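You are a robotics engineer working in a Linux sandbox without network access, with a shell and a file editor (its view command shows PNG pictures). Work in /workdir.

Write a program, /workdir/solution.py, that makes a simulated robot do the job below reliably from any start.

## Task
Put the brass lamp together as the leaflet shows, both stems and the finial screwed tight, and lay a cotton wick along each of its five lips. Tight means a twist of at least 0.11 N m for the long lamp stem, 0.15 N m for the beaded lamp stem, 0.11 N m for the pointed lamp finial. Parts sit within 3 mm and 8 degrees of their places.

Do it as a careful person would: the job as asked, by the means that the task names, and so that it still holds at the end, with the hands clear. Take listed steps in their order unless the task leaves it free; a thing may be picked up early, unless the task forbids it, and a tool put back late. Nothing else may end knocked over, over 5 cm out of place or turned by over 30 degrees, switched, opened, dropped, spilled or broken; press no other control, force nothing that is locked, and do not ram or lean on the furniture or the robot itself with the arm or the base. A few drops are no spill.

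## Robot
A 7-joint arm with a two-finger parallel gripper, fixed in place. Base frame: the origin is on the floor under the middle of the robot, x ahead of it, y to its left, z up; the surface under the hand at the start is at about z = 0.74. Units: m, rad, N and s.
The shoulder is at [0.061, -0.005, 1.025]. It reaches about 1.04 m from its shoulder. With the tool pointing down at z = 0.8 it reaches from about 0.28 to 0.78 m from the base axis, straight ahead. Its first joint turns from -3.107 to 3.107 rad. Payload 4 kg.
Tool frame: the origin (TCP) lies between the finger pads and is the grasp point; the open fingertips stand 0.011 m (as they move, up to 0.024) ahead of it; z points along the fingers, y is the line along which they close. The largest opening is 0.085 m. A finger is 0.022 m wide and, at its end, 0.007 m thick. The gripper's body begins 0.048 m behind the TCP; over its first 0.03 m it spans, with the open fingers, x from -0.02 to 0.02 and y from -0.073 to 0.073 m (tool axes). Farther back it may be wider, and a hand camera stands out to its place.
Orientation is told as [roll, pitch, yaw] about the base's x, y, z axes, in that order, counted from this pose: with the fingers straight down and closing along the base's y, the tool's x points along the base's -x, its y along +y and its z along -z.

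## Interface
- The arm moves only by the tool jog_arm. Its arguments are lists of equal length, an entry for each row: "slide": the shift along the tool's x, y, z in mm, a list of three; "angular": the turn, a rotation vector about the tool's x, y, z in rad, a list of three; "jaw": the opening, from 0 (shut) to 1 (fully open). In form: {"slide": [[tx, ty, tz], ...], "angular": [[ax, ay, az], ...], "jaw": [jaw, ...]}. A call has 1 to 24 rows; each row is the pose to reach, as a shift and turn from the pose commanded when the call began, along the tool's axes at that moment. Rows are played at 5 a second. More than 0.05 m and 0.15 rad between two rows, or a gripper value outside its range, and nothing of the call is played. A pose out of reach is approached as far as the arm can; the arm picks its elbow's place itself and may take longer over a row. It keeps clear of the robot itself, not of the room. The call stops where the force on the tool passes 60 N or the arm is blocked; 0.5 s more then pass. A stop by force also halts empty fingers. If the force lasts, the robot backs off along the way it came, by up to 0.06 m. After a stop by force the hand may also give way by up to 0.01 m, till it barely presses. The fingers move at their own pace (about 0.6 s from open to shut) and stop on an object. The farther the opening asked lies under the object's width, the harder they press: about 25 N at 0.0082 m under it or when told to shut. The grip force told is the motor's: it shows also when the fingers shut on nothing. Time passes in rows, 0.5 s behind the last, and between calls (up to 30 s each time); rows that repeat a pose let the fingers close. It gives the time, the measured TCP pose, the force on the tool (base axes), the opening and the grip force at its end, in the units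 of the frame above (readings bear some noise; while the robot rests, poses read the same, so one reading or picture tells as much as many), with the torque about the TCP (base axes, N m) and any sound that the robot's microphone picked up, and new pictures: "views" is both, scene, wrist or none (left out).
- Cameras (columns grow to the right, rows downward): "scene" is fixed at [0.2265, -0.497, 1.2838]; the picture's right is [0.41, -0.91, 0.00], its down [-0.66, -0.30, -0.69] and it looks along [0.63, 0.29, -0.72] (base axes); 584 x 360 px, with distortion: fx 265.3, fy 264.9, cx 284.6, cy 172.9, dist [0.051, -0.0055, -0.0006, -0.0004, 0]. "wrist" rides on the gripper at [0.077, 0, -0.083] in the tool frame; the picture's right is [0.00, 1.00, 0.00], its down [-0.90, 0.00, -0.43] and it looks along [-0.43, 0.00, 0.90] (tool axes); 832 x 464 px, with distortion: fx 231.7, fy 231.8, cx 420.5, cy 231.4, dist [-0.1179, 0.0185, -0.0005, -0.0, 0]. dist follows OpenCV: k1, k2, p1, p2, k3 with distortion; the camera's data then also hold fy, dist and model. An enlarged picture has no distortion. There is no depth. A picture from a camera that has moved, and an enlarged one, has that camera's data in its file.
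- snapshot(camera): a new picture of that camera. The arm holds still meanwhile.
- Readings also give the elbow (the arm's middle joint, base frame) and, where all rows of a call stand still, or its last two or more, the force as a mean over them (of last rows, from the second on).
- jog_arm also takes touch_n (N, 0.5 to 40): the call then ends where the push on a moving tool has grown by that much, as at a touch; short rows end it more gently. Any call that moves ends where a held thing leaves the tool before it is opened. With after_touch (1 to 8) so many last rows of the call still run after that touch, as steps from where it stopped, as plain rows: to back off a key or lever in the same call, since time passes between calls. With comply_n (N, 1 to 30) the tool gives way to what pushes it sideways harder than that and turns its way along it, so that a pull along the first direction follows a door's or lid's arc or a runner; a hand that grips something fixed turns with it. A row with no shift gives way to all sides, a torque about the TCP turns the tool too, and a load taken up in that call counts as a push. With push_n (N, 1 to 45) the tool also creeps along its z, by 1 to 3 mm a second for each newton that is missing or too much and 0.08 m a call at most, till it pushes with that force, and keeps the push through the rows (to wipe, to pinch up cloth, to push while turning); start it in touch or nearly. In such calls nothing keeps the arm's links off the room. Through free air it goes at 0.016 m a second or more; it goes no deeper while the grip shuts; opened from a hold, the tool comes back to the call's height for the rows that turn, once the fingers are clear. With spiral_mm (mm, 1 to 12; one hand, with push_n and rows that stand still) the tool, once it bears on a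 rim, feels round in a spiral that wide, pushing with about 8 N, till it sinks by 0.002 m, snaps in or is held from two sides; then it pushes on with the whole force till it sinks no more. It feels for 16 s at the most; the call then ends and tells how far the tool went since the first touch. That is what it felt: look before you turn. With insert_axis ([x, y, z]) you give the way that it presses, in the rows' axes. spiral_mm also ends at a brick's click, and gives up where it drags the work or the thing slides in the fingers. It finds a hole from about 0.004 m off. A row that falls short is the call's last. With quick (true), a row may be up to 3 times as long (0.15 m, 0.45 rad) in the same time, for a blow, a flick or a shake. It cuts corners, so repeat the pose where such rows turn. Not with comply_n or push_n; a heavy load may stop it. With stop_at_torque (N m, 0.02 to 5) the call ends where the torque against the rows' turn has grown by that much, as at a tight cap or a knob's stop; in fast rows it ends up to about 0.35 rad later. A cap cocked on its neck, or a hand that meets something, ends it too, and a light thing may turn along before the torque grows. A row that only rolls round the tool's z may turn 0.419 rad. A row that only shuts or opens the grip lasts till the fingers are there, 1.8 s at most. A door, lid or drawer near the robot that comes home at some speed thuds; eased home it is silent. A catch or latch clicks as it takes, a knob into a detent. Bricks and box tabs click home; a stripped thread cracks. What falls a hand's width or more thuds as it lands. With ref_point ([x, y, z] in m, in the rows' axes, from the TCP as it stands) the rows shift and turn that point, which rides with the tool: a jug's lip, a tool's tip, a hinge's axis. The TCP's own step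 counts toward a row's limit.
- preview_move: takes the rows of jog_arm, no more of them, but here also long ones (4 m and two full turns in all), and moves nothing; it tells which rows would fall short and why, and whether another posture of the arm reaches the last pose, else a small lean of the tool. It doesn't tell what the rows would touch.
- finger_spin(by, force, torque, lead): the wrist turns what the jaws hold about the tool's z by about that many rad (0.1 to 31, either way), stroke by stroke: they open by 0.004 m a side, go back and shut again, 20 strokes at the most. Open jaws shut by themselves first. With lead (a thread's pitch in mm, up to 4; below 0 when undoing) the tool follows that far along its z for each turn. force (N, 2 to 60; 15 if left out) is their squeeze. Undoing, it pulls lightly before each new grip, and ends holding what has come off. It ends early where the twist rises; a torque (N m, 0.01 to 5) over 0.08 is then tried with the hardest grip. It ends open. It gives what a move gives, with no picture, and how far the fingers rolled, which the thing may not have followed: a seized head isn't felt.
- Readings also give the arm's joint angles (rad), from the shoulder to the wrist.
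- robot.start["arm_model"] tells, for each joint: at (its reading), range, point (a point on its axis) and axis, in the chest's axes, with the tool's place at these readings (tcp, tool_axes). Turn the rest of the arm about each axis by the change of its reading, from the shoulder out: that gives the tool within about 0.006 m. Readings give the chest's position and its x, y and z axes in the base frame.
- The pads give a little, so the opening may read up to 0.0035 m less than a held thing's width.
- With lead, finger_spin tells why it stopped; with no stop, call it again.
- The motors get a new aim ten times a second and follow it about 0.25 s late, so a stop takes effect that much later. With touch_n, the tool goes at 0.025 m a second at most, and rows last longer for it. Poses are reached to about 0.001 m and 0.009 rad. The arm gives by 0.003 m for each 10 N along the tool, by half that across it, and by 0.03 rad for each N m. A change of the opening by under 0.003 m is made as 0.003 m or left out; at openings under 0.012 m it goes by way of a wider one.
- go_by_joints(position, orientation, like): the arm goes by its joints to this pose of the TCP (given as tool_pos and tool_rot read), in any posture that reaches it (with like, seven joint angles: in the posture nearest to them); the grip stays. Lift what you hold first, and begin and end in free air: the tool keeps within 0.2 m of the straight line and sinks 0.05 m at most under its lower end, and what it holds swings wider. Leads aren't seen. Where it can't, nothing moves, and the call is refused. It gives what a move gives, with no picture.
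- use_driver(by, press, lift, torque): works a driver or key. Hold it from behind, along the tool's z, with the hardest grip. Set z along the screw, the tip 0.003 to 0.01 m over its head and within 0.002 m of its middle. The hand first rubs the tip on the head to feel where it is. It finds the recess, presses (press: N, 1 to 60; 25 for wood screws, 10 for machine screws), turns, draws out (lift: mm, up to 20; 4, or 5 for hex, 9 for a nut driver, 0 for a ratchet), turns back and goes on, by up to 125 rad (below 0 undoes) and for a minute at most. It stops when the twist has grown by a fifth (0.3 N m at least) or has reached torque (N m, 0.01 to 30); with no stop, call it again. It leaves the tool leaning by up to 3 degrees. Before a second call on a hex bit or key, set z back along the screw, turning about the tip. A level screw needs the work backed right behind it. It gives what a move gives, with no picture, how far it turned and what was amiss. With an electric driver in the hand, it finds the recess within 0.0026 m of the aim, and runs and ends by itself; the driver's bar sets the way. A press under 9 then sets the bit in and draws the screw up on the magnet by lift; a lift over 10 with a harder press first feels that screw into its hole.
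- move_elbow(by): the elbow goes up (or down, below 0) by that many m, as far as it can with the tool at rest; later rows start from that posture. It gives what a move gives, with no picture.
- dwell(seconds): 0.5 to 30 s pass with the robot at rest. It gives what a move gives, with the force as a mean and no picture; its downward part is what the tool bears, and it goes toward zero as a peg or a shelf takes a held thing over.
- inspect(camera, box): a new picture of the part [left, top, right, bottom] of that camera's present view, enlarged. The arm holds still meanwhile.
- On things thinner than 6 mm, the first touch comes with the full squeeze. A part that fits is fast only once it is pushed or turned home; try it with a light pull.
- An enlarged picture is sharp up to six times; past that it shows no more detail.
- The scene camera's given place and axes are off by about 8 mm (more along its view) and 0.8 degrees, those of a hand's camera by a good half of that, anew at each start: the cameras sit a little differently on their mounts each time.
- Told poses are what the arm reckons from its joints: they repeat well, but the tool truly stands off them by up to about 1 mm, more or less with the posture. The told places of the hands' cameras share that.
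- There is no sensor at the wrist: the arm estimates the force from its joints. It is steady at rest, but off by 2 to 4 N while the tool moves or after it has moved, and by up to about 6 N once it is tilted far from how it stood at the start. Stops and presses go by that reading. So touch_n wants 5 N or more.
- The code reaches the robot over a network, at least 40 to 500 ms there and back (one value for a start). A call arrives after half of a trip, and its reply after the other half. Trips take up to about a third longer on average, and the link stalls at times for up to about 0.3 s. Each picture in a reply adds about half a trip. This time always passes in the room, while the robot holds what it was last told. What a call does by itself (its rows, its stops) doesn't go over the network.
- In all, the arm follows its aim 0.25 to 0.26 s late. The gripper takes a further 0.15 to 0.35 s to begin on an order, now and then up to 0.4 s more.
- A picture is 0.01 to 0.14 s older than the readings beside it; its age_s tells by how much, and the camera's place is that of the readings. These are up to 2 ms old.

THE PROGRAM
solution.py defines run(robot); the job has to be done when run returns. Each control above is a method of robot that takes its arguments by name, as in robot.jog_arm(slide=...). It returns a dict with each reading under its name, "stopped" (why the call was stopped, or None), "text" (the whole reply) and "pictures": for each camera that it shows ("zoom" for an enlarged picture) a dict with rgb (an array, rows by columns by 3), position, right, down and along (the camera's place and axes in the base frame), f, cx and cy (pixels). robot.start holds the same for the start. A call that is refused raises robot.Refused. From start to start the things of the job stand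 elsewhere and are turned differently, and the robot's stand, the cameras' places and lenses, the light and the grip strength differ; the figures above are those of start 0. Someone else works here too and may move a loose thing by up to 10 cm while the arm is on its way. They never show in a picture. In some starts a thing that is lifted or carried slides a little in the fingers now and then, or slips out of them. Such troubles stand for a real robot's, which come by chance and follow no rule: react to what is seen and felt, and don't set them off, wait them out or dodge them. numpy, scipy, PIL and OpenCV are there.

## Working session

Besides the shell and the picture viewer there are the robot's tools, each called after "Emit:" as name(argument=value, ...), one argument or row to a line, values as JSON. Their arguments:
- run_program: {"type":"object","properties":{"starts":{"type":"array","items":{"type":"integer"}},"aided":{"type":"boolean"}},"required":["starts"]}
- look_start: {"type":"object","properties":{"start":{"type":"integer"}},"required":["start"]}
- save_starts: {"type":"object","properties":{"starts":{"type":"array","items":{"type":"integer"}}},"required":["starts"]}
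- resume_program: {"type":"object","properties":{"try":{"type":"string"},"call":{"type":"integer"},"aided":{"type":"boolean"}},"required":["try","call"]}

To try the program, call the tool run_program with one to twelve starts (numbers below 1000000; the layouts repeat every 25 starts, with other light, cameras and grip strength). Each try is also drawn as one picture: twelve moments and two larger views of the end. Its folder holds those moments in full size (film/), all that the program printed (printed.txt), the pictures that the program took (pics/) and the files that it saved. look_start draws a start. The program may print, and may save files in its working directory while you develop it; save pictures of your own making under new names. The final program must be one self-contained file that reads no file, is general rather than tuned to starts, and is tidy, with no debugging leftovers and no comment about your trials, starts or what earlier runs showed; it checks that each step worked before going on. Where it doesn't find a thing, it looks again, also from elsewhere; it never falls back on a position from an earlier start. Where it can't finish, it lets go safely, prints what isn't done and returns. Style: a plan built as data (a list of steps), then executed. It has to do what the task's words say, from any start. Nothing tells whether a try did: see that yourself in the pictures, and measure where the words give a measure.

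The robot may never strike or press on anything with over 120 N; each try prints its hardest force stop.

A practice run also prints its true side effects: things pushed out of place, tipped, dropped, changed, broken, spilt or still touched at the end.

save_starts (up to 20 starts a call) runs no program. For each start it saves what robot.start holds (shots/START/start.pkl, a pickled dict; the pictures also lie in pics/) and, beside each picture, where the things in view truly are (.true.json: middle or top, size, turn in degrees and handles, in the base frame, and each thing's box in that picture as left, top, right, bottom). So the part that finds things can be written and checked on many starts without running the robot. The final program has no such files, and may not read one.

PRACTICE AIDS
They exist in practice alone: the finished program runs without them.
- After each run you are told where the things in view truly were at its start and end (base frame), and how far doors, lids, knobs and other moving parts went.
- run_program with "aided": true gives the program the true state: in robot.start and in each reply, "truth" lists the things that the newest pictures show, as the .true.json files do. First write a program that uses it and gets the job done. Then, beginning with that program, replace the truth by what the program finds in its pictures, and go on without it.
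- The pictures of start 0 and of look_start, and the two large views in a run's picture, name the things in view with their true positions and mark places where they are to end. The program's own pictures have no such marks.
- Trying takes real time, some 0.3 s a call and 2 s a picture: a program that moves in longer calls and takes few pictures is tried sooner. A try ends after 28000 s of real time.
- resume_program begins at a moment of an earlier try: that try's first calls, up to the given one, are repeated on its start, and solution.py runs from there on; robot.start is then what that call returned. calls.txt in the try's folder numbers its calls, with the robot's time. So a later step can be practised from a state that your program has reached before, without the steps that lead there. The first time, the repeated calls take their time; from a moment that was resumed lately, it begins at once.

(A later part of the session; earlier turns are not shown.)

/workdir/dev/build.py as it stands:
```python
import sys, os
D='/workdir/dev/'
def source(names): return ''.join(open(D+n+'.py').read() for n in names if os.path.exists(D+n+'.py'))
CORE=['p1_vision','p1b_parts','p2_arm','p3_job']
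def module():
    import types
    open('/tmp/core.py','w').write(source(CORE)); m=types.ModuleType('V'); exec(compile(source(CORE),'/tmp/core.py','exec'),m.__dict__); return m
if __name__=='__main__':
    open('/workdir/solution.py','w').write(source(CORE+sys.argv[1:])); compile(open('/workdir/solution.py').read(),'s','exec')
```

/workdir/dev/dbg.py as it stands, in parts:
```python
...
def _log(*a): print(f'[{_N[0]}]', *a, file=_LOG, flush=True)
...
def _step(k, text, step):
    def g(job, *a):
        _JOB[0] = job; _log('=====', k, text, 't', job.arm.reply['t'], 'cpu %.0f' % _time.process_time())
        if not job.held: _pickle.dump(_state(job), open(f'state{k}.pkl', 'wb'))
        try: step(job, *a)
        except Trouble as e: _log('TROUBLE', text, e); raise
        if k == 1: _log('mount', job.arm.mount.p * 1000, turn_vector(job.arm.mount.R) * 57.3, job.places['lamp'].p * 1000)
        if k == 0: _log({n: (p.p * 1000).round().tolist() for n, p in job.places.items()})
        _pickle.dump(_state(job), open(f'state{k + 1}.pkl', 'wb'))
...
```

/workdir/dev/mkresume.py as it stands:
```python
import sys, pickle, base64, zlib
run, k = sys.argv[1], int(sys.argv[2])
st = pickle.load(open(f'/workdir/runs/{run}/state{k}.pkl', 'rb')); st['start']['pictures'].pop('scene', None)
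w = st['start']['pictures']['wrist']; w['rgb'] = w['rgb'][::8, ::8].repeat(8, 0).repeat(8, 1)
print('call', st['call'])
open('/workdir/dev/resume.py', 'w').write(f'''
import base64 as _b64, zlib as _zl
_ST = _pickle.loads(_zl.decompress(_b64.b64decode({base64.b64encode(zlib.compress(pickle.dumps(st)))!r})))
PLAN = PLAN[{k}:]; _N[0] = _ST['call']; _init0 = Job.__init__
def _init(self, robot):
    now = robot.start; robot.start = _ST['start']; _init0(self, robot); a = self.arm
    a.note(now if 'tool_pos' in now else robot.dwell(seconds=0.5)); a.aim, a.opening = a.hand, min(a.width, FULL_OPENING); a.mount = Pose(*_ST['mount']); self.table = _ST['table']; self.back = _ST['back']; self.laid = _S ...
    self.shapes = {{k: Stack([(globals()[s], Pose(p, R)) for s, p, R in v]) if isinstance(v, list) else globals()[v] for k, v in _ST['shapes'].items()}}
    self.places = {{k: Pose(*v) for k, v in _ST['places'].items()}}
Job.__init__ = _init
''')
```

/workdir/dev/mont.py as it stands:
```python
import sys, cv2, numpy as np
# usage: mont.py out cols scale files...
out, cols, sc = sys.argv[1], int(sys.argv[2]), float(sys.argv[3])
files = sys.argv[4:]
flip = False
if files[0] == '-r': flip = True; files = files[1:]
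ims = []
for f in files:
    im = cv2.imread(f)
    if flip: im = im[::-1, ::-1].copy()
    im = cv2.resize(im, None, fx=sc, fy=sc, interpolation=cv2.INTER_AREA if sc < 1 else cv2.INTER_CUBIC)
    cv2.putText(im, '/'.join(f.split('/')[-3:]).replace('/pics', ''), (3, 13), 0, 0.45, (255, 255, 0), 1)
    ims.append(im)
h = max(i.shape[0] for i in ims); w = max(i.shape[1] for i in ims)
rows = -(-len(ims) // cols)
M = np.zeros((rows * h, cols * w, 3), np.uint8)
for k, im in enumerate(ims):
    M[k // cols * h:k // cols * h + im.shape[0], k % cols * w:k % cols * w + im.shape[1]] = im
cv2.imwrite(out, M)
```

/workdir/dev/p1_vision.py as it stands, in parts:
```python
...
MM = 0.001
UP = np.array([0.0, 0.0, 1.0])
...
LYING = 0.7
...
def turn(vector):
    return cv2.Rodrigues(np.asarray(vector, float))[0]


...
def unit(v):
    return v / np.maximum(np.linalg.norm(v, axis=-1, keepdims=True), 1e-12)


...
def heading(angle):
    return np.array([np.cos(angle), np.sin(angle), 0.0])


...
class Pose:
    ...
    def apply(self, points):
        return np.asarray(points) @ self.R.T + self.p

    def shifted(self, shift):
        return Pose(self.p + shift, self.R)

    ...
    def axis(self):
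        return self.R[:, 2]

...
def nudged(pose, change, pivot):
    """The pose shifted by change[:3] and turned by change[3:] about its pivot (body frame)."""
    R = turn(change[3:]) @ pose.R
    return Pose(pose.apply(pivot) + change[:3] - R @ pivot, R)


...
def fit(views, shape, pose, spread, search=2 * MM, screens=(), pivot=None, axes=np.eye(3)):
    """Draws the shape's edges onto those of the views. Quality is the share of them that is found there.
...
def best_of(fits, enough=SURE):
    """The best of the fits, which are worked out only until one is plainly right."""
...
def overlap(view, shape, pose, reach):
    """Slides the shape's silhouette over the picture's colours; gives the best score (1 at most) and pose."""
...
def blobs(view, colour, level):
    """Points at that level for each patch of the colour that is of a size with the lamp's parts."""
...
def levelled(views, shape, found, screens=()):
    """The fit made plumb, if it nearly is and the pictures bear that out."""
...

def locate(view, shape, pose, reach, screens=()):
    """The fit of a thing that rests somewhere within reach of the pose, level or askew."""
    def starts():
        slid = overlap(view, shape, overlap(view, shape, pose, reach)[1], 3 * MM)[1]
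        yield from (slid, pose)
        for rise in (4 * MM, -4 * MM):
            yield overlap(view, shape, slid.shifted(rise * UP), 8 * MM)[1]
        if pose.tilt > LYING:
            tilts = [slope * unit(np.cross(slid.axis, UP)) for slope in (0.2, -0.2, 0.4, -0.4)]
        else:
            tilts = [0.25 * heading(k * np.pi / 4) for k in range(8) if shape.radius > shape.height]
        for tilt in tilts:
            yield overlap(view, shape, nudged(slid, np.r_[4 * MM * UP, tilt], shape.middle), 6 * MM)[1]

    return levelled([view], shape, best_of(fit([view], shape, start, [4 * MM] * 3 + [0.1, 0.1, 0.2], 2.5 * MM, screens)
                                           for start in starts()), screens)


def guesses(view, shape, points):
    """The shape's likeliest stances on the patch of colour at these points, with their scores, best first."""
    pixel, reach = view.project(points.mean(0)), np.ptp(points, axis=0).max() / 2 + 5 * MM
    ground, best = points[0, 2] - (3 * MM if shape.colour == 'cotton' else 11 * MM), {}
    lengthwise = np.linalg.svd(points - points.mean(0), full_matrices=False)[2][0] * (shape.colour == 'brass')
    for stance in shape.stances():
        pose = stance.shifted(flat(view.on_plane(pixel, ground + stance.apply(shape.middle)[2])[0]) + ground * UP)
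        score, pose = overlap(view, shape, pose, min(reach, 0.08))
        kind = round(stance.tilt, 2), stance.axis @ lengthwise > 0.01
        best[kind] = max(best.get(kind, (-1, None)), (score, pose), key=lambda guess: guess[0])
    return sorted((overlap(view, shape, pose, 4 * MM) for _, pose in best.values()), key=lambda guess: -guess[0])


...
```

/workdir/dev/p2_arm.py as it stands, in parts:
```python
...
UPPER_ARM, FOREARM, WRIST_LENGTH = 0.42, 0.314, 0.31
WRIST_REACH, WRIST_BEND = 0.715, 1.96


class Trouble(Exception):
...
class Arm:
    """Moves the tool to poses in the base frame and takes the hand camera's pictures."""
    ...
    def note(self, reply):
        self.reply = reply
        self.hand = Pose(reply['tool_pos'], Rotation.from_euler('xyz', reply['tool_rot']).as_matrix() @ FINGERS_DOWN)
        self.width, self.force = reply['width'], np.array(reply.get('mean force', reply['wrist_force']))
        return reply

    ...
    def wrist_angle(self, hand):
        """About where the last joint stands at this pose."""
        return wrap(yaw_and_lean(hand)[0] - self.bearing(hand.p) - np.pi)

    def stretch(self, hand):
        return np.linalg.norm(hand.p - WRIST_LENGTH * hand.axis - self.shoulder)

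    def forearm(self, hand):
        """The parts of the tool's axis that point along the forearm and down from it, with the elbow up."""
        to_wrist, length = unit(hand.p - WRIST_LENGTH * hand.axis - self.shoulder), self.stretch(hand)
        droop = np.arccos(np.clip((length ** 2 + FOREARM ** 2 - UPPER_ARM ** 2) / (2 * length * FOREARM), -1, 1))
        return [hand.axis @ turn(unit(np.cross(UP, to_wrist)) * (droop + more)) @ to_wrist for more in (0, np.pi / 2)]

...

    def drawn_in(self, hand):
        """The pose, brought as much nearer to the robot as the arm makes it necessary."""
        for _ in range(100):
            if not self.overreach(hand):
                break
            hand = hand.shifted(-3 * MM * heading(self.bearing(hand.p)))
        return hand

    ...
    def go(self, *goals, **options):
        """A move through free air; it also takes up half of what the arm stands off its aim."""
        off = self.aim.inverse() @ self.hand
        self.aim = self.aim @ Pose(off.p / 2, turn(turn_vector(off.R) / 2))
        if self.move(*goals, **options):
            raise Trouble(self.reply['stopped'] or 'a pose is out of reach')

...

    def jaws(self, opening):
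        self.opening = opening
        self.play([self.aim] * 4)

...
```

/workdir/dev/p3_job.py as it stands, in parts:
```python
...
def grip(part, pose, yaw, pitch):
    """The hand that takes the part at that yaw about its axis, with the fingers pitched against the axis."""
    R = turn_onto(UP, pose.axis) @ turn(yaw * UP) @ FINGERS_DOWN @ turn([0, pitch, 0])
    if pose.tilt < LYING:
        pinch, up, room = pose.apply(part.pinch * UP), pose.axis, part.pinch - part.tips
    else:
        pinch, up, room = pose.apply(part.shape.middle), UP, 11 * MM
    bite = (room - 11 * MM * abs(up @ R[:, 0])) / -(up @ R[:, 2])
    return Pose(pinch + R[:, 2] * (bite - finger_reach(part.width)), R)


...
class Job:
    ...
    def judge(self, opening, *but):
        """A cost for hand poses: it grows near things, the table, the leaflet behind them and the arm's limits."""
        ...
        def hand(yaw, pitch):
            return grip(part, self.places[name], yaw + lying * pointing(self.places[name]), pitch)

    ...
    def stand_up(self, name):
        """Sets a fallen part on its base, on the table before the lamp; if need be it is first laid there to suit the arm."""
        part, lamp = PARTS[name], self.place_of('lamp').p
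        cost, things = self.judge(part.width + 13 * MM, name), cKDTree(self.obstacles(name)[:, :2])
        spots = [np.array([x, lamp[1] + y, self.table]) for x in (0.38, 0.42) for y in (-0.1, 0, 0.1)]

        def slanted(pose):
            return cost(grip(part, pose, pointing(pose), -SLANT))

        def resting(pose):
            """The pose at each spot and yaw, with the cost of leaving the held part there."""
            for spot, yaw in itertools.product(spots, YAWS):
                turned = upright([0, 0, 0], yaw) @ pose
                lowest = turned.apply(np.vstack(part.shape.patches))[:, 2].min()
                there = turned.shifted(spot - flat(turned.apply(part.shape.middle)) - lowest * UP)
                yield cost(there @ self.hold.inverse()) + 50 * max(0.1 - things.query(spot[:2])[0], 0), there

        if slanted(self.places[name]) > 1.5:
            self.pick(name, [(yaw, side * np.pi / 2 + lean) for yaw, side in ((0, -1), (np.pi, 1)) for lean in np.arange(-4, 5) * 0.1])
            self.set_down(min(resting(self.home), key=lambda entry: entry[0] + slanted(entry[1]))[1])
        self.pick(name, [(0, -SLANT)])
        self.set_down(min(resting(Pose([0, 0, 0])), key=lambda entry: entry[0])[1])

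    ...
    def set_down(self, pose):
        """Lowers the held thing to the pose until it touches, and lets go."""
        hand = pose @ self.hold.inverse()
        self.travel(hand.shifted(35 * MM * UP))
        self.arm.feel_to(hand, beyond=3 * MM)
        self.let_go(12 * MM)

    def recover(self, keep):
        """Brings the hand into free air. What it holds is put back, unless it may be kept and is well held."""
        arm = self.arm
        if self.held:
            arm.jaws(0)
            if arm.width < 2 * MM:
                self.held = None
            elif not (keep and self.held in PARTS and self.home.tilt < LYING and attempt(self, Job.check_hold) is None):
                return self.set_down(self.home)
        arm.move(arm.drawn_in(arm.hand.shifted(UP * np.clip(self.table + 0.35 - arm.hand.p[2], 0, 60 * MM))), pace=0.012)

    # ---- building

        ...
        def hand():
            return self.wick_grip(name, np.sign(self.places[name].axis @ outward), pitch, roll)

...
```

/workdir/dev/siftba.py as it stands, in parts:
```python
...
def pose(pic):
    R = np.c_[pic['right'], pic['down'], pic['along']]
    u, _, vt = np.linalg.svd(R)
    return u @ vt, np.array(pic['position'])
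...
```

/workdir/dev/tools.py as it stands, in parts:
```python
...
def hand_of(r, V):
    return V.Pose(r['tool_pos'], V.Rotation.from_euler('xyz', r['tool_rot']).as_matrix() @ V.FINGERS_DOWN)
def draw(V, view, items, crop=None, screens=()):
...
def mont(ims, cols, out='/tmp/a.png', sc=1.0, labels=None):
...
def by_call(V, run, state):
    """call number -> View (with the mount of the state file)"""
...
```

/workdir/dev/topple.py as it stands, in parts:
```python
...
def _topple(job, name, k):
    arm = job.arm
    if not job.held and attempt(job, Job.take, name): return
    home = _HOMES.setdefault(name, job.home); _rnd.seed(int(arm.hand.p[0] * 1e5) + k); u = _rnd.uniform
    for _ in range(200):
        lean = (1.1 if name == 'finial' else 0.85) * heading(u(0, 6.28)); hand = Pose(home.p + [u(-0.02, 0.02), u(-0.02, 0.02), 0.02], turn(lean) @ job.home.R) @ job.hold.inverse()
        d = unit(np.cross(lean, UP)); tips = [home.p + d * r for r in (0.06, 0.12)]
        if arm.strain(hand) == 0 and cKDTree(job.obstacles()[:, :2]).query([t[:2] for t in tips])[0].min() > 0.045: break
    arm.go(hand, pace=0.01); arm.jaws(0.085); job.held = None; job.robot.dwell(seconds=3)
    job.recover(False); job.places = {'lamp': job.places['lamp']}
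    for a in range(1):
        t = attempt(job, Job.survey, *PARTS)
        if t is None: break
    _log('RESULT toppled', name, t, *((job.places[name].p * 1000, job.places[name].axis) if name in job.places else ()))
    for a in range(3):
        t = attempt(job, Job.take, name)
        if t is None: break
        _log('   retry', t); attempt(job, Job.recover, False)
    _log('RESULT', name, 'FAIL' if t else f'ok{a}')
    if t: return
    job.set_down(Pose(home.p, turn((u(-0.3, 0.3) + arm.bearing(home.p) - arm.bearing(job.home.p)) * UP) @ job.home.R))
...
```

```bash
cd /workdir; grep -E "RESULT|retry|TROUBLE|REACH" runs/039_start10/dbg.txt | sed -E 's/ +/ /g' | cut -c1-200
```

```text
[62] RESULT toppled beaded stem None [632.11 223.93 757.81] [-0.86 0.51 -0.02]
[109] RESULT beaded stem ok0
[140] RESULT toppled finial None [476.25 122.33 767.1 ] [-0.92 0.06 -0.38]
[150] retry stopped in row 4: the held thing left the tool; the commanded pose is now the measured one
[174] jog_arm STOP None {'t': 307.0, 'tool_pos': [0.3309, -0.0236, 0.8965], 'wrist_force': [-1.1, -0.1, -0.9], 'width': 0.0384} REACH out of reach, approached as far as the arm can: row 11 (row 11: jo
[174] TROUBLE measure a pose is out of reach
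[174] retry a pose is out of reach
[202] RESULT finial ok2
[236] RESULT toppled long stem None [632.52 114.76 761.06] [ 0.65 -0.76 -0.04]
[237] jog_arm STOP None {'t': 424.9, 'tool_pos': [0.5807, -0.1681, 1.0305], 'wrist_force': [1.6, -0.5, -0.9], 'width': 0.0433} REACH out of reach, approached as far as the arm can: row 8 (row 8: joint
[237] TROUBLE measure a pose is out of reach
[237] retry a pose is out of reach
[238] jog_arm STOP None {'t': 425.8, 'tool_pos': [0.5801, -0.1678, 1.0375], 'wrist_force': [0.9, -0.1, -1.5], 'width': 0.0433} REACH out of reach, approached as far as the arm can: row 2 (row 2: joint
[239] jog_arm STOP None {'t': 426.9, 'tool_pos': [0.58, -0.1655, 1.0361], 'wrist_force': [1.3, -1.5, -1.0], 'width': 0.0433} REACH out of reach, approached as far as the arm can: row 2 (row 2: joint 6
[239] TROUBLE measure a pose is out of reach
[239] retry a pose is out of reach
[240] jog_arm STOP None {'t': 427.8, 'tool_pos': [0.5793, -0.1645, 1.042], 'wrist_force': [2.8, -1.9, -1.2], 'width': 0.0433} REACH out of reach, approached as far as the arm can: row 2 (row 2: joint 
[241] jog_arm STOP None {'t': 428.8, 'tool_pos': [0.5792, -0.1625, 1.0401], 'wrist_force': [2.8, -1.6, -0.4], 'width': 0.0433} REACH out of reach, approached as far as the arm can: row 2 (row 2: joint
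[241] TROUBLE measure a pose is out of reach
[241] retry a pose is out of reach
[242] jog_arm STOP None {'t': 429.8, 'tool_pos': [0.578, -0.1617, 1.0477], 'wrist_force': [2.8, -1.1, -0.9], 'width': 0.0433} REACH out of reach, approached as far as the arm can: row 2 (row 2: joint 
[242] RESULT long stem FAIL
[277] RESULT toppled beaded stem None [616.85 220.85 757.89] [-0.75 0.66 -0.02]
[278] jog_arm STOP None {'t': 483.1, 'tool_pos': [0.5581, -0.0676, 1.0068], 'wrist_force': [0.7, -0.6, -0.3], 'width': 0.0416} REACH out of reach, approached as far as the arm can: row 11 (row 11: joi
[278] TROUBLE measure a pose is out of reach
[278] retry a pose is out of reach
[279] jog_arm STOP None {'t': 484.0, 'tool_pos': [0.5579, -0.0665, 1.0151], 'wrist_force': [1.5, 0.1, 0.8], 'width': 0.0416} REACH out of reach, approached as far as the arm can: row 2 (row 2: joint 6
[280] jog_arm STOP None {'t': 485.0, 'tool_pos': [0.5564, -0.0636, 1.0135], 'wrist_force': [1.7, 0.6, 0.0], 'width': 0.0416} REACH out of reach, approached as far as the arm can: row 2 (row 2: joint 6
[280] TROUBLE measure a pose is out of reach
[280] retry a pose is out of reach
[281] jog_arm STOP None {'t': 486.0, 'tool_pos': [0.5563, -0.0625, 1.0211], 'wrist_force': [1.1, -0.5, -0.4], 'width': 0.0416} REACH out of reach, approached as far as the arm can: row 2 (row 2: joint
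[282] jog_arm STOP None {'t': 487.0, 'tool_pos': [0.5556, -0.06, 1.0186], 'wrist_force': [1.9, -0.5, 0.2], 'width': 0.0416} REACH out of reach, approached as far as the arm can: row 2 (row 2: joint 6,
[282] TROUBLE measure a pose is out of reach
[282] retry a pose is out of reach
[283] jog_arm STOP None {'t': 488.0, 'tool_pos': [0.5546, -0.059, 1.0259], 'wrist_force': [2.2, -0.6, -1.0], 'width': 0.0416} REACH out of reach, approached as far as the arm can: row 2 (row 2: joint 
[283] RESULT beaded stem FAIL
[321] RESULT toppled finial None [519.1 150.94 758.63] [-0.92 0.39 -0.03]
[340] jog_arm STOP None {'t': 580.7, 'tool_pos': [0.3091, -0.0751, 0.8941], 'wrist_force': [1.6, -1.1, -0.7], 'width': 0.0407} REACH out of reach, approached as far as the arm can: row 12 (row 12: joi
[340] TROUBLE measure a pose is out of reach
[340] retry a pose is out of reach
[342] jog_arm STOP None {'t': 584.4, 'tool_pos': [0.2992, -0.0789, 0.9178], 'wrist_force': [0.9, -1.3, -0.5], 'width': 0.0407} REACH out of reach, approached as far as the arm can: row 3 (row 3: joint
[342] TROUBLE measure a pose is out of reach
[342] retry a pose is out of reach
[344] jog_arm STOP stopped in row 4: the arm was blocked (upper arm on something outside) {'t': 588.2, 'tool_pos': [0.2968, -0.0812, 0.9241], 'wrist_force': [1.2, -1.4, -0.4], 'width': 0.0407} REACH o
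[344] TROUBLE measure stopped in row 4: the arm was blocked (upper arm on something outside); the commanded pose is now the measured one
[344] retry stopped in row 4: the arm was blocked (upper arm on something outside); the commanded pose is now the measured one
[345] RESULT finial FAIL
[346] jog_arm STOP None {'t': 592.1, 'tool_pos': [0.365, -0.0469, 0.9687], 'wrist_force': [0.3, -0.1, -1.5], 'width': 0.0441} REACH out of reach, approached as far as the arm can: row 4 (row 4: joint 
[346] TROUBLE measure a pose is out of reach
```

```bash
cd /workdir; grep -E "^\[(174|237|278|340|342|344|346)\] jog" runs/039_start10/dbg.txt | sed -E "s/ +/ /g; s/'wrist_force.*arm can//; s/jog_arm STOP//" | cut -c1-330; sed -n '/\[140\] RESULT/,/\[202\]/p' runs/039_start10/dbg.txt | grep -v identify | sed -E 's/ +/ /g' | cut -c1-130 | head -50
```

```text
[174]  None {'t': 307.0, 'tool_pos': [0.3309, -0.0236, 0.8965], : row 11 (row 11: joint 4, 7 at its end (1 is at the shoulder); short by 0.004 m and 0.052 rad)[-0.065, 0.651, -1.201, 2.534, 1.194, 1.431, -3.065][0.309, -0.026, 1.3631][0.007, 0.754, 2.185]
[237]  None {'t': 424.9, 'tool_pos': [0.5807, -0.1681, 1.0305], : row 8 (row 8: joint 6, 7 at its end (1 is at the shoulder); short by 0.004 m and 0.035 rad)[-0.768, 1.178, -1.909, 1.052, -1.782, -2.049, 3.06][0.3279, -0.2788, 1.1909][-0.007, -0.005, -2.82]
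[278]  None {'t': 483.1, 'tool_pos': [0.5581, -0.0676, 1.0068], : row 11 (row 11: joint 6, 7 at its end (1 is at the shoulder); short by 0.006 m and 0.035 rad)[-0.679, 1.244, -2.005, 1.326, -1.801, -2.049, 3.054][0.3601, -0.2609, 1.1651][0.012, 0.005, -2.454]
[340]  None {'t': 580.7, 'tool_pos': [0.3091, -0.0751, 0.8941], : row 12 (row 12: joint 6, 7 at its end (1 is at the shoulder); short by 0.012 m and 0.122 rad)[-1.236, 2.138, -2.904, 2.34, -2.114, -2.049, 3.061][0.1601, -0.3421, 0.7999][-0.005, 0.823, -2.164]
[342]  None {'t': 584.4, 'tool_pos': [0.2992, -0.0789, 0.9178], : row 3 (row 3: joint 3, 6, 7 at its end (1 is at the shoulder); short by 0.012 m and 0.035 rad)[-1.234, 2.154, -3.026, 2.307, -2.192, -2.049, 3.06][0.1588, -0.338, 0.7931][-0.002, 0.928, -2.157]
[344]  stopped in row 4: the arm was blocked (upper arm on something outside) {'t': 588.2, 'tool_pos': [0.2968, -0.0812, 0.9241], : row 3 (row 3: joint 2, 3, 6, 7 at its end (1 is at the shoulder); short by 0.04 m and 0.017 rad)[-1.243, 2.157, -3.047, 2.297, -2.21, -2.044, 3.068][0.156, -0.3379, 0.7921][0.007, 0.953, -2.15]
[346]  None {'t': 592.1, 'tool_pos': [0.365, -0.0469, 0.9687], : row 4 (row 4: joint 6, 7 at its end (1 is at the shoulder); short by 0.01 m and 0.035 rad)[-0.983, 1.89, -2.95, 2.241, -2.044, -2.046, 3.063][0.267, -0.343, 0.894][0.225, 0.766, -1.85]
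[140] RESULT toppled finial None [476.25 122.33 767.1 ] [-0.92 0.06 -0.38]
[142] sight FINIAL q0.75 n131 x4 [475.63 121.44 766.1 ] tilt 112.3 finial [ 0.17 -0.54 0.55] 112
[144] sight FINIAL q0.84 n130 x1 [475.53 121.29 766. ] tilt 112.4 finial [ 0.08 -0.73 0.42] 112
[144] measure FINIAL q0.83 n261 x1 [475.74 121.29 766.5 ] tilt 112.5 finial [ 0.32 -0.7 0.86] 112
[147] jog_arm STOP stopped in row 13: the force on the tool changed by as much as was ask {'t': 251.0, 'tool_pos': [0.4542, 0.1227
[150] jog_arm STOP stopped in row 4: the held thing left the tool; the commanded pose is {'t': 255.7, 'tool_pos': [0.4553, 0.1219,
[150] retry stopped in row 4: the held thing left the tool; the commanded pose is now the measured one
[153] sight FINIAL q0.80 n131 x1 [476.4 121.09 766.03] tilt 112.4 finial [ 0.02 -1.04 0.48] 112
[155] sight FINIAL q0.83 n130 x1 [476.31 120.69 765.85] tilt 112.3 finial [-0.09 -1.53 0.31] 112
[155] measure FINIAL q0.72 n261 x3 [476.69 120.7 766.89] tilt 112.5 finial [ 0.35 -1.38 1.24] 112
[160] jog_arm STOP stopped in row 13: the force on the tool changed by as much as was ask {'t': 272.5, 'tool_pos': [0.4561, 0.1227
[166] settle 5 [-1.5 0.26 3.4 ] [-0.11 -0.39 0.12]
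[167] jaws 0.0 -> 26.0 [458. 121.4 775.3]
[168] INHAND pointed lamp finial [-11.2 -0.63 21.47] tilt 111 by [0. 0. 0.] z 794 dt 0.0
[169] check_hold FINIAL q0.86 n93 x1 [473.15 118.66 784.33] tilt 110.9 finial [-0.49 -0.92 -0.42] 111
[169] hold [18.95 0.79 9.42] axis [-53.03 -0.79 21.69] w 0.026
[171] jog_arm STOP stopped in row 19: the force on the tool changed by as much as was ask {'t': 295.5, 'tool_pos': [0.38, -0.0467,
[172] jaws 38.0 -> 38.4 [380. -46.6 774.6]
[174] jog_arm STOP None {'t': 307.0, 'tool_pos': [0.3309, -0.0236, 0.8965], 'wrist_force': [-1.1, -0.1, -0.9], 'width': 0.0384} RE
[174] TROUBLE measure a pose is out of reach
[174] retry a pose is out of reach
[177] sight FINIAL q0.76 n97 x7 [395.79 -67.3 754.85] tilt 89.0 finial [-1.3 1.61 1.45] 89
[179] sight FINIAL q0.84 n138 x1 [396.3 -69.66 753.51] tilt 89.1 finial [-0.88 -0.81 0.01] 89
[179] measure FINIAL q0.77 n238 x1 [396.79 -70.25 752.78] tilt 89.7 finial [-0.43 -1.42 -1.04] 89
[186] jaws 0.0 -> 26.0 [373.9 -38.5 764.7]
[187] INHAND pointed lamp finial [-7.18 -1.36 9.69] tilt 91 by [0. 0. 0.] z 794 dt 0.0
[188] check_hold FINIAL q0.69 n116 x14 [394.71 -69.89 783.62] tilt 90.2 finial [-0.9 -1.64 0.48] 91
[188] hold [12.48 0.97 37.21] axis [-32.64 -1.12 -47.08] w 0.026
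[190] SLID pointed lamp finial [-5.34 -0.28 9.28] tilt 1 by [ 1.84 1.08 -0.41] z 812 dt 12.1
[191] jog_arm STOP stopped in row 21: the force on the tool changed by as much as was ask {'t': 347.3, 'tool_pos': [0.3909, -0.047
[192] jaws 38.0 -> 38.0 [390.9 -47. 777.9]
[195] sight FINIAL q0.91 n138 x2 [379.99 -45.87 739.13] tilt 0.3 finial [-1.07 -1.04 -0.87] 0
[197] sight FINIAL q0.82 n137 x2 [379.6 -45.84 739.11] tilt 0.3 finial [-1.5 -0.95 -0.89] 0
[197] measure FINIAL q0.72 n277 x3 [379.88 -45.86 739.71] tilt 0.2 finial [-1.03 -0.95 -0.29] 0
[200] jaws 0.0 -> 26.5 [380.2 -45.6 777. ]
[201] INHAND pointed lamp finial [ 0.79 -0.89 4.1 ] tilt 0 by [0. 0. 0.] z 807 dt 0.0
[202] check_hold FINIAL q0.71 n136 x14 [379.97 -46.27 769.41] tilt 0.4 finial [-1.22 -1.42 -0.59] 0
```

View /workdir/runs/039_start10/film.png

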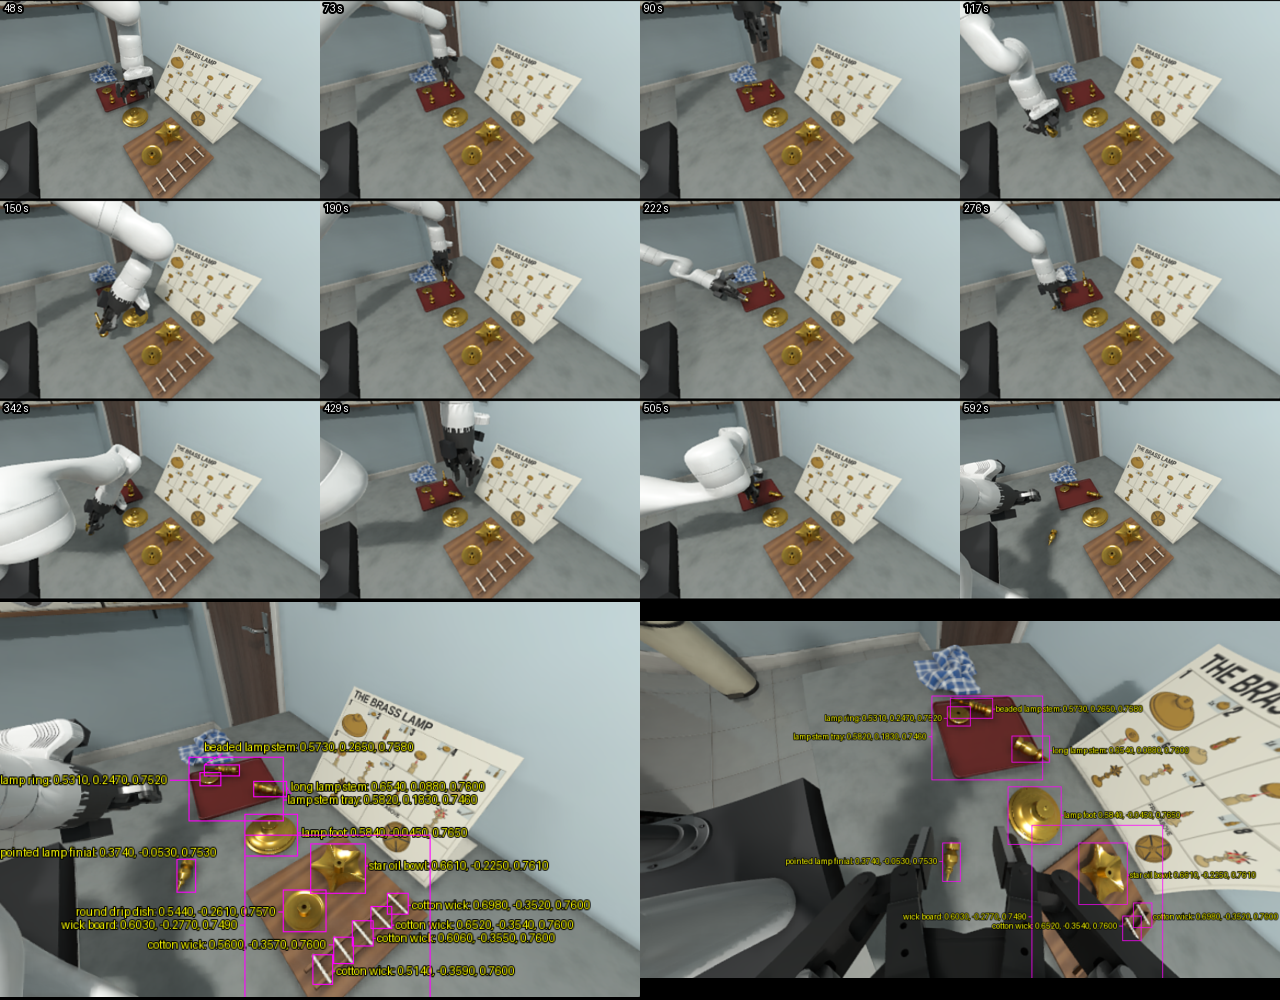

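```bash
cd /workdir; python3 - <<'E'
s=open('dev/p2_arm.py').read()
old=s[s.index("    def forearm(self, hand):"):s.index("    def drawn_in(self, hand):")]
new='''    def wrist_joints(self, hand):
        """The angles of the last three joints at this pose, with the elbow up."""
        to_wrist, length = unit(hand.p - WRIST_LENGTH * hand.axis - self.shoulder), self.stretch(hand)
        droop = np.arccos(np.clip((length ** 2 + FOREARM ** 2 - UPPER_ARM ** 2) / (2 * length * FOREARM), -1, 1))
        level = unit(np.cross(UP, to_wrist))
        forearm = turn(level * droop) @ to_wrist
        hinge = unit(np.cross(forearm, hand.axis))
        return (np.arctan2(np.cross(level, hinge) @ forearm, level @ hinge), np.arccos(np.clip(forearm @ hand.axis, -1, 1)),
                np.arctan2(-hinge @ hand.R[:, 0], -hinge @ hand.R[:, 1]))

    def overreach(self, hand):
        """Grows from 0 where the arm is near its full stretch or its wrist is bent as far as it goes."""
        return 300 * max(self.stretch(hand) - WRIST_REACH, 0) + 20 * max(self.wrist_joints(hand)[1] - WRIST_BEND, 0)

    def strain(self, hand):
        """A cost that grows where the arm overreaches, is folded up, or has its wrist straight or twisted to a limit."""
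        swivel, bend, roll = np.abs(self.wrist_joints(hand))
        return (self.overreach(hand) + 100 * max(0.36 - self.stretch(hand), 0) + 10 * max(0.3 - bend, 0)
                + 5 * max(swivel - 1.3, 0) + 5 * max(max(roll, abs(self.wrist_angle(hand))) - 2.5, 0))

'''
s=s.replace(old,new)
s=s.replace('''    def jaws(self''','''    def untangle(self, position):
        """Brings the elbow up and the wrist the right way round again, if they are not, on the way to the position."""
        joints = self.reply['joint angles']
        if joints[5] < 0 or abs(joints[2]) > 1.2:
            self.note(self.robot.go_by_joints(position=position, orientation=[0, 0, np.pi], like=ELBOW_UP))
            self.aim = self.hand

    def jaws(self''').replace("WRIST_REACH, WRIST_BEND = 0.715, 1.96\n","WRIST_REACH, WRIST_BEND = 0.715, 1.96\nELBOW_UP = [0, 0.3, 0, 1.4, 0, 1.4, 0]\n")
open('dev/p2_arm.py','w').write(s)
s=open('dev/p3_job.py').read()
s=s.replace("pinch, up, room = pose.apply(part.shape.middle), UP, 11 * MM","pinch, up, room = pose.apply(part.shape.middle), UP, 9 * MM")
s=s.replace("""0, 60 * MM))), pace=0.012)
""","""0, 60 * MM))), pace=0.012)
        arm.untangle([0.42, 0, self.table + 0.42])
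""")
s=s.replace("spots = [np.array([x, lamp[1] + y, self.table]) for x in (0.38, 0.42) for y in (-0.1, 0, 0.1)]","spots = [np.array([x, lamp[1] + y, self.table]) for x in (0.39, 0.43) for y in (-0.1, 0, 0.1)]")
open('dev/p3_job.py','w').write(s)
E
python3 - <<'E'
import sys; sys.path.insert(0,'/workdir/dev')
import build, numpy as np, tools
V=build.module()
a=V.Arm.__new__(V.Arm); a.shoulder=np.array([0.06,-0.005,1.025])
for p,r,q in (([0.5128,-0.3675,0.9825],[-0.002,-0.494,1.604],[-0.906,1.133,-0.449,0.319,0.024,2.054,-0.892]),([0.3309,-0.0236,0.8965],[0.007,0.754,2.185],[-0.065,0.651,-1.201,2.534,1.194,1.431,-3.065]),([0.4583,0.1812,1.0718],[0,0.002,0],[-0.08,0.401,-0.768,1.389,0.276,1.463,2.463])):
    h=tools.hand_of(dict(tool_pos=p,tool_rot=r),V); print(np.round(a.wrist_joints(h),2),q[4:],round(a.wrist_angle(h),2),round(a.stretch(h),3),round(a.strain(h),2))
E
```

```text
[0.35 2.05 0.8 ] [0.024, 2.054, -0.892] -0.86 0.722 3.97
[-1.11  0.85  2.76] [1.194, 1.431, -3.065] -0.89 0.238 13.56
[ 0.    1.44 -2.71] [0.276, 1.463, 2.463] 2.7 0.567 1.03
```

```bash
cd /workdir; sed -i 's/np.arctan2(-hinge @ hand.R\[:, 0\], -hinge @ hand.R\[:, 1\])/np.arctan2(hinge @ hand.R[:, 0], -hinge @ hand.R[:, 1])/; s/np.arctan2(np.cross(level, hinge) @ forearm, level @ hinge)/np.arctan2(np.cross(hinge, level) @ forearm, level @ hinge)/' dev/p2_arm.py
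python3 - <<'E'
s=open('/workdir/dev/topple.py').read()
s=s.replace("(1.1 if name","(1.0 if name").replace("if arm.strain(hand) == 0 and","if job.judge(0.085)(hand) < 1.0 + 0.02 * _ and arm.strain(hand) == 0 and").replace("    arm.go(hand, pace=0.01);","    else: _log('RESULT skip'); job.set_down(job.home); return\n    arm.go(hand, pace=0.01);")
open('/workdir/dev/topple.py','w').write(s)
s=open('/workdir/dev/dbg.py').read()
s=s.replace("'cpu %.0f' % _time.process_time())","'cpu %.0f' % _time.process_time(), 'q', np.array(job.arm.reply['joint angles']))")
open('/workdir/dev/dbg.py','w').write(s)
E
python3 dev/mkresume.py 024_start7 2; python3 dev/build.py dbg resume topple
```

```text
call 32
```

Emit:
resume_program(
  try="024_start7",
  call=32,
  aided=true,
)

```text
start 7: the program ran to its end; ended at 1178 s after 679 calls; force stops 0; side effects: none; picture: runs/040_start7/film.png
truly, at the start (base frame, m): lamp foot middle [0.591, 0.101, 0.765], turned -84.0 degrees; lamp ring middle [0.52, 0.36, 0.752], turned 100.0 degrees; round drip dish middle [0.526, -0.091, 0.757], turned 73.0 degrees; star oil bowl middle [0.665, -0.075, 0.761], turned -90.0 degrees; cotton wick middle [0.513, -0.203, 0.76], turned -90.0 degrees; cotton wick middle [0.559, -0.203, 0.76], turned -90.0 degrees; cotton wick middle [0.605, -0.203, 0.76], turned -90.0 degrees; cotton wick middle [0.697, -0.203, 0.76], turned -90.0 degrees; long lamp stem middle [0.658, 0.273, 0.79], turned 100.0 degrees; beaded lamp stem middle [0.638, 0.381, 0.798], turned 100.0 degrees; pointed lamp finial middle [0.54, 0.251, 0.777], turned 100.0 degrees; folded red t-shirt middle [0.412, -0.619, 0.771], turned -89.0 degrees; wick board middle [0.605, -0.125, 0.749], turned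 -90.0 degrees; folded teal t-shirt middle [0.415, -0.614, 0.75], turned -91.0 degrees
truly, at the end (base frame, m): lamp foot middle [0.591, 0.101, 0.765], turned -84.0 degrees; lamp ring middle [0.521, 0.366, 0.752], turned 99.0 degrees; round drip dish middle [0.526, -0.091, 0.757], turned 73.0 degrees; star oil bowl middle [0.665, -0.075, 0.761], turned -90.0 degrees; cotton wick middle [0.559, -0.203, 0.76], turned -90.0 degrees; cotton wick middle [0.605, -0.203, 0.76], turned -90.0 degrees; cotton wick middle [0.651, -0.203, 0.76], turned -90.0 degrees; cotton wick middle [0.697, -0.203, 0.76], turned -90.0 degrees; long lamp stem middle [0.655, 0.274, 0.79], turned 78.0 degrees; beaded lamp stem middle [0.573, 0.447, 0.764], turned -176.0 degrees; pointed lamp finial middle [0.54, 0.251, 0.777], turned 6.0 degrees; lamp stem tray middle [0.589, 0.322, 0.746], turned -81.0 degrees; lamp leaflet middle [0.865, 0.148, 0.873], turned -91.0 degrees; blue napkin middle [0.592, 0.569, 0.754], its own corners [[0.614, 0.6, 0.741], [0.667, 0.548, 0.742], [0.64, 0.517, 0.749], [0.5, 0.651, 0.741]], 33% lying open; wick board middle [0.605, -0.125, 0.749], turned -90.0 degrees
0 troubles;
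```

```bash
cd /workdir; grep -E "RESULT|retry|TROUBLE|REACH|=====" runs/040_start7/dbg.txt | sed -E "s/ +/ /g; s/'wrist_force.*arm can//" | cut -c1-260
```

```text
[32] ===== 20 beaded stem0 t 51.2 cpu 1 q [-0.02 0.68 -0.22 1.4 0.15 1.08 -1.71]
[57] RESULT toppled beaded stem None [622.62 373.98 760.72] [-0.98 0.17 -0.03]
[99] RESULT beaded stem ok0
[104] ===== 21 finial1 t 202.2 cpu 11 q [ 0.51 1.12 -0.35 0.54 0.31 1.56 0.1 ]
[129] RESULT toppled finial None [524.47 248. 754.68] [-0.98 0.2 0.07]
[180] RESULT finial ok0
[184] ===== 22 long stem2 t 358.1 cpu 21 q [ 0.43 0.81 -0.08 1.31 0.05 1.12 -0.09]
[219] RESULT toppled long stem None [614.1 267.57 758.73] [ 0.04 -1. 0.02]
[264] RESULT long stem ok0
[268] ===== 23 beaded stem3 t 521.2 cpu 31 q [ 0.34 1. -0.25 0.84 0.21 1.32 0.25]
[342] RESULT toppled beaded stem not found: beaded stem
[397] retry not found: beaded stem
[452] retry not found: beaded stem
[508] retry not found: beaded stem
[509] RESULT beaded stem FAIL
[509] ===== 24 finial4 t 787.0 cpu 84 q [ 0.23 0.41 -0.82 1.34 0.3 1.52 -0.97]
[542] RESULT toppled finial None [526.63 221.04 754.62] [-0.96 0.28 0.07]
[557] TROUBLE check_hold the finial is not seen in the fingers
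[557] retry the finial is not seen in the fingers
[612] RESULT finial ok1
[616] ===== 25 long stem5 t 990.1 cpu 100 q [ 0.24 0.86 -0.46 1.3 0.36 1.16 -0.37]
[655] RESULT toppled long stem None [638.76 244.22 775.5 ] [ 0.33 -0.88 -0.34]
[706] RESULT long stem ok0
```

```bash
cd /workdir/runs/040_start7; grep -E "identify BEADED.* stem" dbg.txt | sed -E 's/ +/ /g' | awk -F'[][]' '$2>275 && $2<345' | cut -c1-130; sed -n '/\[542\] RESULT/,/\[560\]/p' dbg.txt | sed -E 's/ +/ /g' | cut -c1-130;  python3 ../../dev/mont.py /tmp/a.png 3 0.5 $(grep -E "identify BEADED.* stem" dbg.txt | sed -E 's/^\[([0-9]+)\].*/\1/' | awk '$1>275' | head -5 | awk '{printf "d%03d_identify.jpg ", $1}') d557_check_hold.jpg
```

```text
[301] identify BEADED_STEM q0.37 n279 x16 [568.65 449.68 756.73] tilt 79.2 stem [ 12.42 -44.56 2.76] 83
[305] identify BEADED_STEM q0.21 n186 x21 [570.4 443.7 775.45] tilt 115.7 stem [ 15.79 -45.54 -11.88] 83
[313] identify BEADED_STEM q0.31 n218 x16 [582. 404.12 760.11] tilt 92.0 stem [-2.15 12.66 -5.8 ] 83
[329] identify BEADED_STEM q0.41 n220 x16 [585.82 390.44 761.52] tilt 88.4 stem [ 0.46 -1.39 -0.95] 83
[334] identify BEADED_STEM q0.25 n140 x16 [587.88 390.36 757.48] tilt 82.2 stem [-4.73 -4.91 0.82] 83
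[341] identify BEADED_STEM q0.32 n227 x16 [584.8 391.81 766.61] tilt 101.1 stem [ 2.42 -0.17 -7.78] 83
[542] RESULT toppled finial None [526.63 221.04 754.62] [-0.96 0.28 0.07]
[544] sight FINIAL q0.71 n111 x8 [527.39 221. 756.15] tilt 86.6 finial [-0.18 -0.6 0.12] 86
[546] sight FINIAL q0.81 n131 x1 [527.24 221.35 756.1 ] tilt 85.9 finial [-0.35 -0.39 0.46] 86
[546] measure FINIAL q0.74 n240 x3 [527.16 221.34 755.72] tilt 85.7 finial [-0.42 -0.39 0.17] 86
[554] settle 5 [-0.4 0.41 1.71] [0.11 0.1 0.05]
[555] jaws 0.0 -> 26.9 [505.5 224.1 775.2]
[556] INHAND pointed lamp finial [-9.03 -0.84 16.28] tilt 86 by [0. 0. 0.] z 798 dt 0.0
[557] TROUBLE check_hold the finial is not seen in the fingers
[557] check_hold FINIAL q0.25 n116 x273 [526.51 224.18 784.71] tilt 96.5 finial [-2.39 2.77 -1. ] 86
[557] hold [21. -3.58 20.06] axis [-57. 0.1 -5.85] w 0.0269
[557] retry the finial is not seen in the fingers
[558] jaws 0.0 -> 26.9 [505.2 225.7 798.7]
[560] jog_arm STOP stopped in row 20: the force on the tool changed by as much as was ask {'t': 875.4, 'tool_pos': [0.5053, 0.2247
```

View /tmp/a.png

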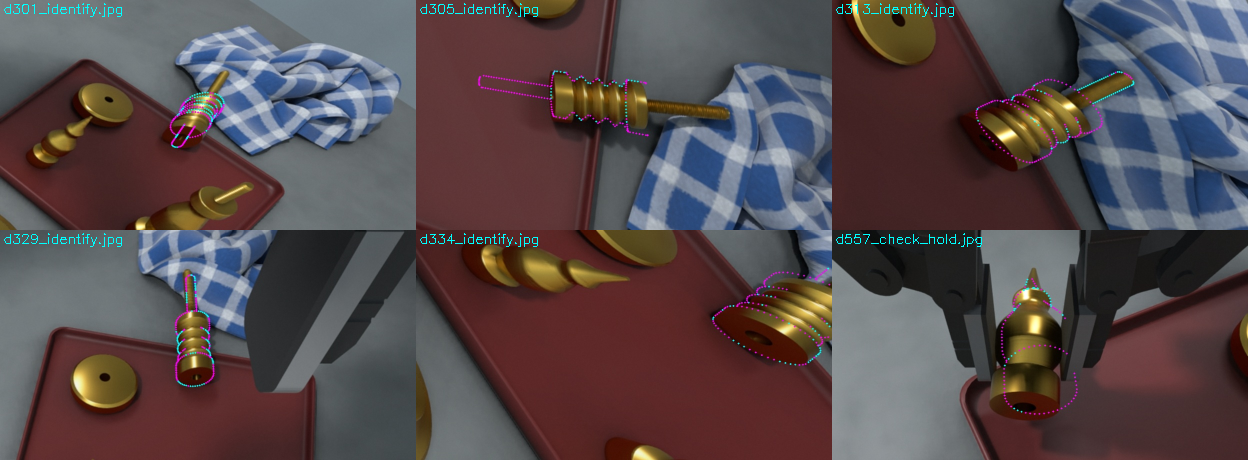

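```bash
cd /workdir; cat > dev/t4.py <<'E'
import sys, glob, pickle; sys.path.insert(0,'/workdir/dev')
import build, numpy as np, tools
V=build.module(); MM=V.MM
get=tools.by_call(V,'040_start7','runs/024_start7/state2.pkl'); ims=[]; lab=[]
for k in (305,313,329,341):
    v=get(k); pts=min(V.blobs(v,'brass',0.755),key=lambda p:np.linalg.norm(p.mean(0)[:2]-[0.58,0.42]))
    for sc,p in V.guesses(v,V.BEADED_STEM,pts):
        F=V.locate(v,V.BEADED_STEM,p,4*MM); print(k,'%.2f'%sc,p.p*1000,p.axis,'q %.2f'%F.quality,F.pose.p*1000,F.pose.axis)
        if p.axis[1]>0.3: ims+=[tools.draw(V,v,[(V.BEADED_STEM,p)]),tools.draw(V,v,[(V.BEADED_STEM,F.pose)])]
tools.mont(ims[:6],3,sc=0.5)
E
python3 dev/t4.py
```

```text
305 0.58 [572.715 446.227 759.136] [ 0.259 -0.966 -0.022] q 0.23 [571.3   444.317 758.59 ] [ 0.33  -0.934  0.138]
305 0.58 [579.177 421.295 744.   ] [0. 0. 1.] q 0.18 [580.198 418.784 749.708] [-0.  0.  1.]
305 0.52 [585.023 391.903 759.136] [-0.259  0.966 -0.022] q 0.25 [587.976 390.18  757.858] [-0.307  0.936  0.174]
313 0.68 [582.741 401.349 759.136] [-0.259  0.966 -0.022] q 0.33 [584.122 401.479 760.845] [-0.286  0.958 -0.028]
313 0.58 [572.373 449.    759.136] [ 0.259 -0.966 -0.022] q 0.15 [572.252 453.188 755.422] [ 0.273 -0.961 -0.034]
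313 0.27 [573.153 404.149 744.   ] [0. 0. 1.] q 0.11 [573.246 404.369 743.996] [0. 0. 1.]
329 0.70 [584.048 391.656 759.136] [-0.259  0.966 -0.022] q 0.39 [586.437 391.641 757.89 ] [-0.303  0.952  0.031]
329 0.66 [571.333 445.09  759.136] [ 0.259 -0.966 -0.022] q 0.25 [569.404 447.742 751.865] [ 0.252 -0.904  0.344]
329 0.40 [575.104 403.598 744.   ] [0. 0. 1.] q 0.15 [575.768 407.381 740.055] [ 0. -0.  1.]
341 0.72 [586.321 390.069 759.136] [-0.259  0.966 -0.022] q 0.32 [589.781 390.985 753.054] [-0.298  0.954  0.031]
341 0.59 [573.969 444.866 759.136] [ 0.259 -0.966 -0.022] q 0.27 [571.455 444.18  759.08 ] [ 0.28  -0.952  0.124]
341 0.35 [581.448 398.171 744.   ] [0. 0. 1.] q 0.10 [579.906 397.161 744.118] [ 0. -0.  1.]
```

```bash
cd /workdir; python3 - <<'E'
s=open('dev/p1_vision.py').read()
old=s[s.index("def locate(view"):s.index("def guesses(")]
new='''def locate(view, shape, pose, reach, screens=()):
    """The fit of a thing that rests somewhere within reach of the pose, level or askew."""
    def fitted(start):
        return fit([view], shape, start, [4 * MM] * 3 + [0.1, 0.1, 0.2], 2.5 * MM, screens)

    def variants(pose):
        if pose.tilt > LYING:
            yield from (pose.shifted(slide * pose.axis) for slide in (4 * MM, -4 * MM))
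            turns = [slope * unit(np.cross(pose.axis, UP)) for slope in (0.15, -0.15, 0.35, -0.35)] + [0.1 * UP, -0.1 * UP]
        else:
            turns = [0.25 * heading(k * np.pi / 4) for k in range(8) if shape.radius > shape.height]
        for change in [np.r_[rise * UP, 0, 0, 0] for rise in (4 * MM, -4 * MM)] + [np.r_[4 * MM * UP, one] for one in turns]:
            yield overlap(view, shape, nudged(pose, change, shape.middle), 8 * MM)[1]

    slid = overlap(view, shape, overlap(view, shape, pose, reach)[1], 3 * MM)[1]
    found = best_of(map(fitted, itertools.chain([slid, pose], variants(slid))))
    if pose.tilt > LYING and 0.2 < found.quality < 0.6:
        found = best_of(itertools.chain([found], map(fitted, variants(found.pose))))
    return levelled([view], shape, found, screens)


'''
s=s.replace(old,new); open('dev/p1_vision.py','w').write(s)
E
python3 dev/t4.py | grep -E "\[-0.259"
```

```text
305 0.52 [585.023 391.903 759.136] [-0.259  0.966 -0.022] q 0.70 [590.606 391.908 755.853] [-0.359  0.925  0.12 ]
313 0.68 [582.741 401.349 759.136] [-0.259  0.966 -0.022] q 0.38 [587.785 395.141 758.05 ] [-0.281  0.959 -0.04 ]
329 0.70 [584.048 391.656 759.136] [-0.259  0.966 -0.022] q 0.72 [587.849 389.732 758.936] [-0.348  0.934  0.078]
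341 0.72 [586.321 390.069 759.136] [-0.259  0.966 -0.022] q 0.52 [589.839 389.738 759.489] [-0.346  0.934  0.089]
```

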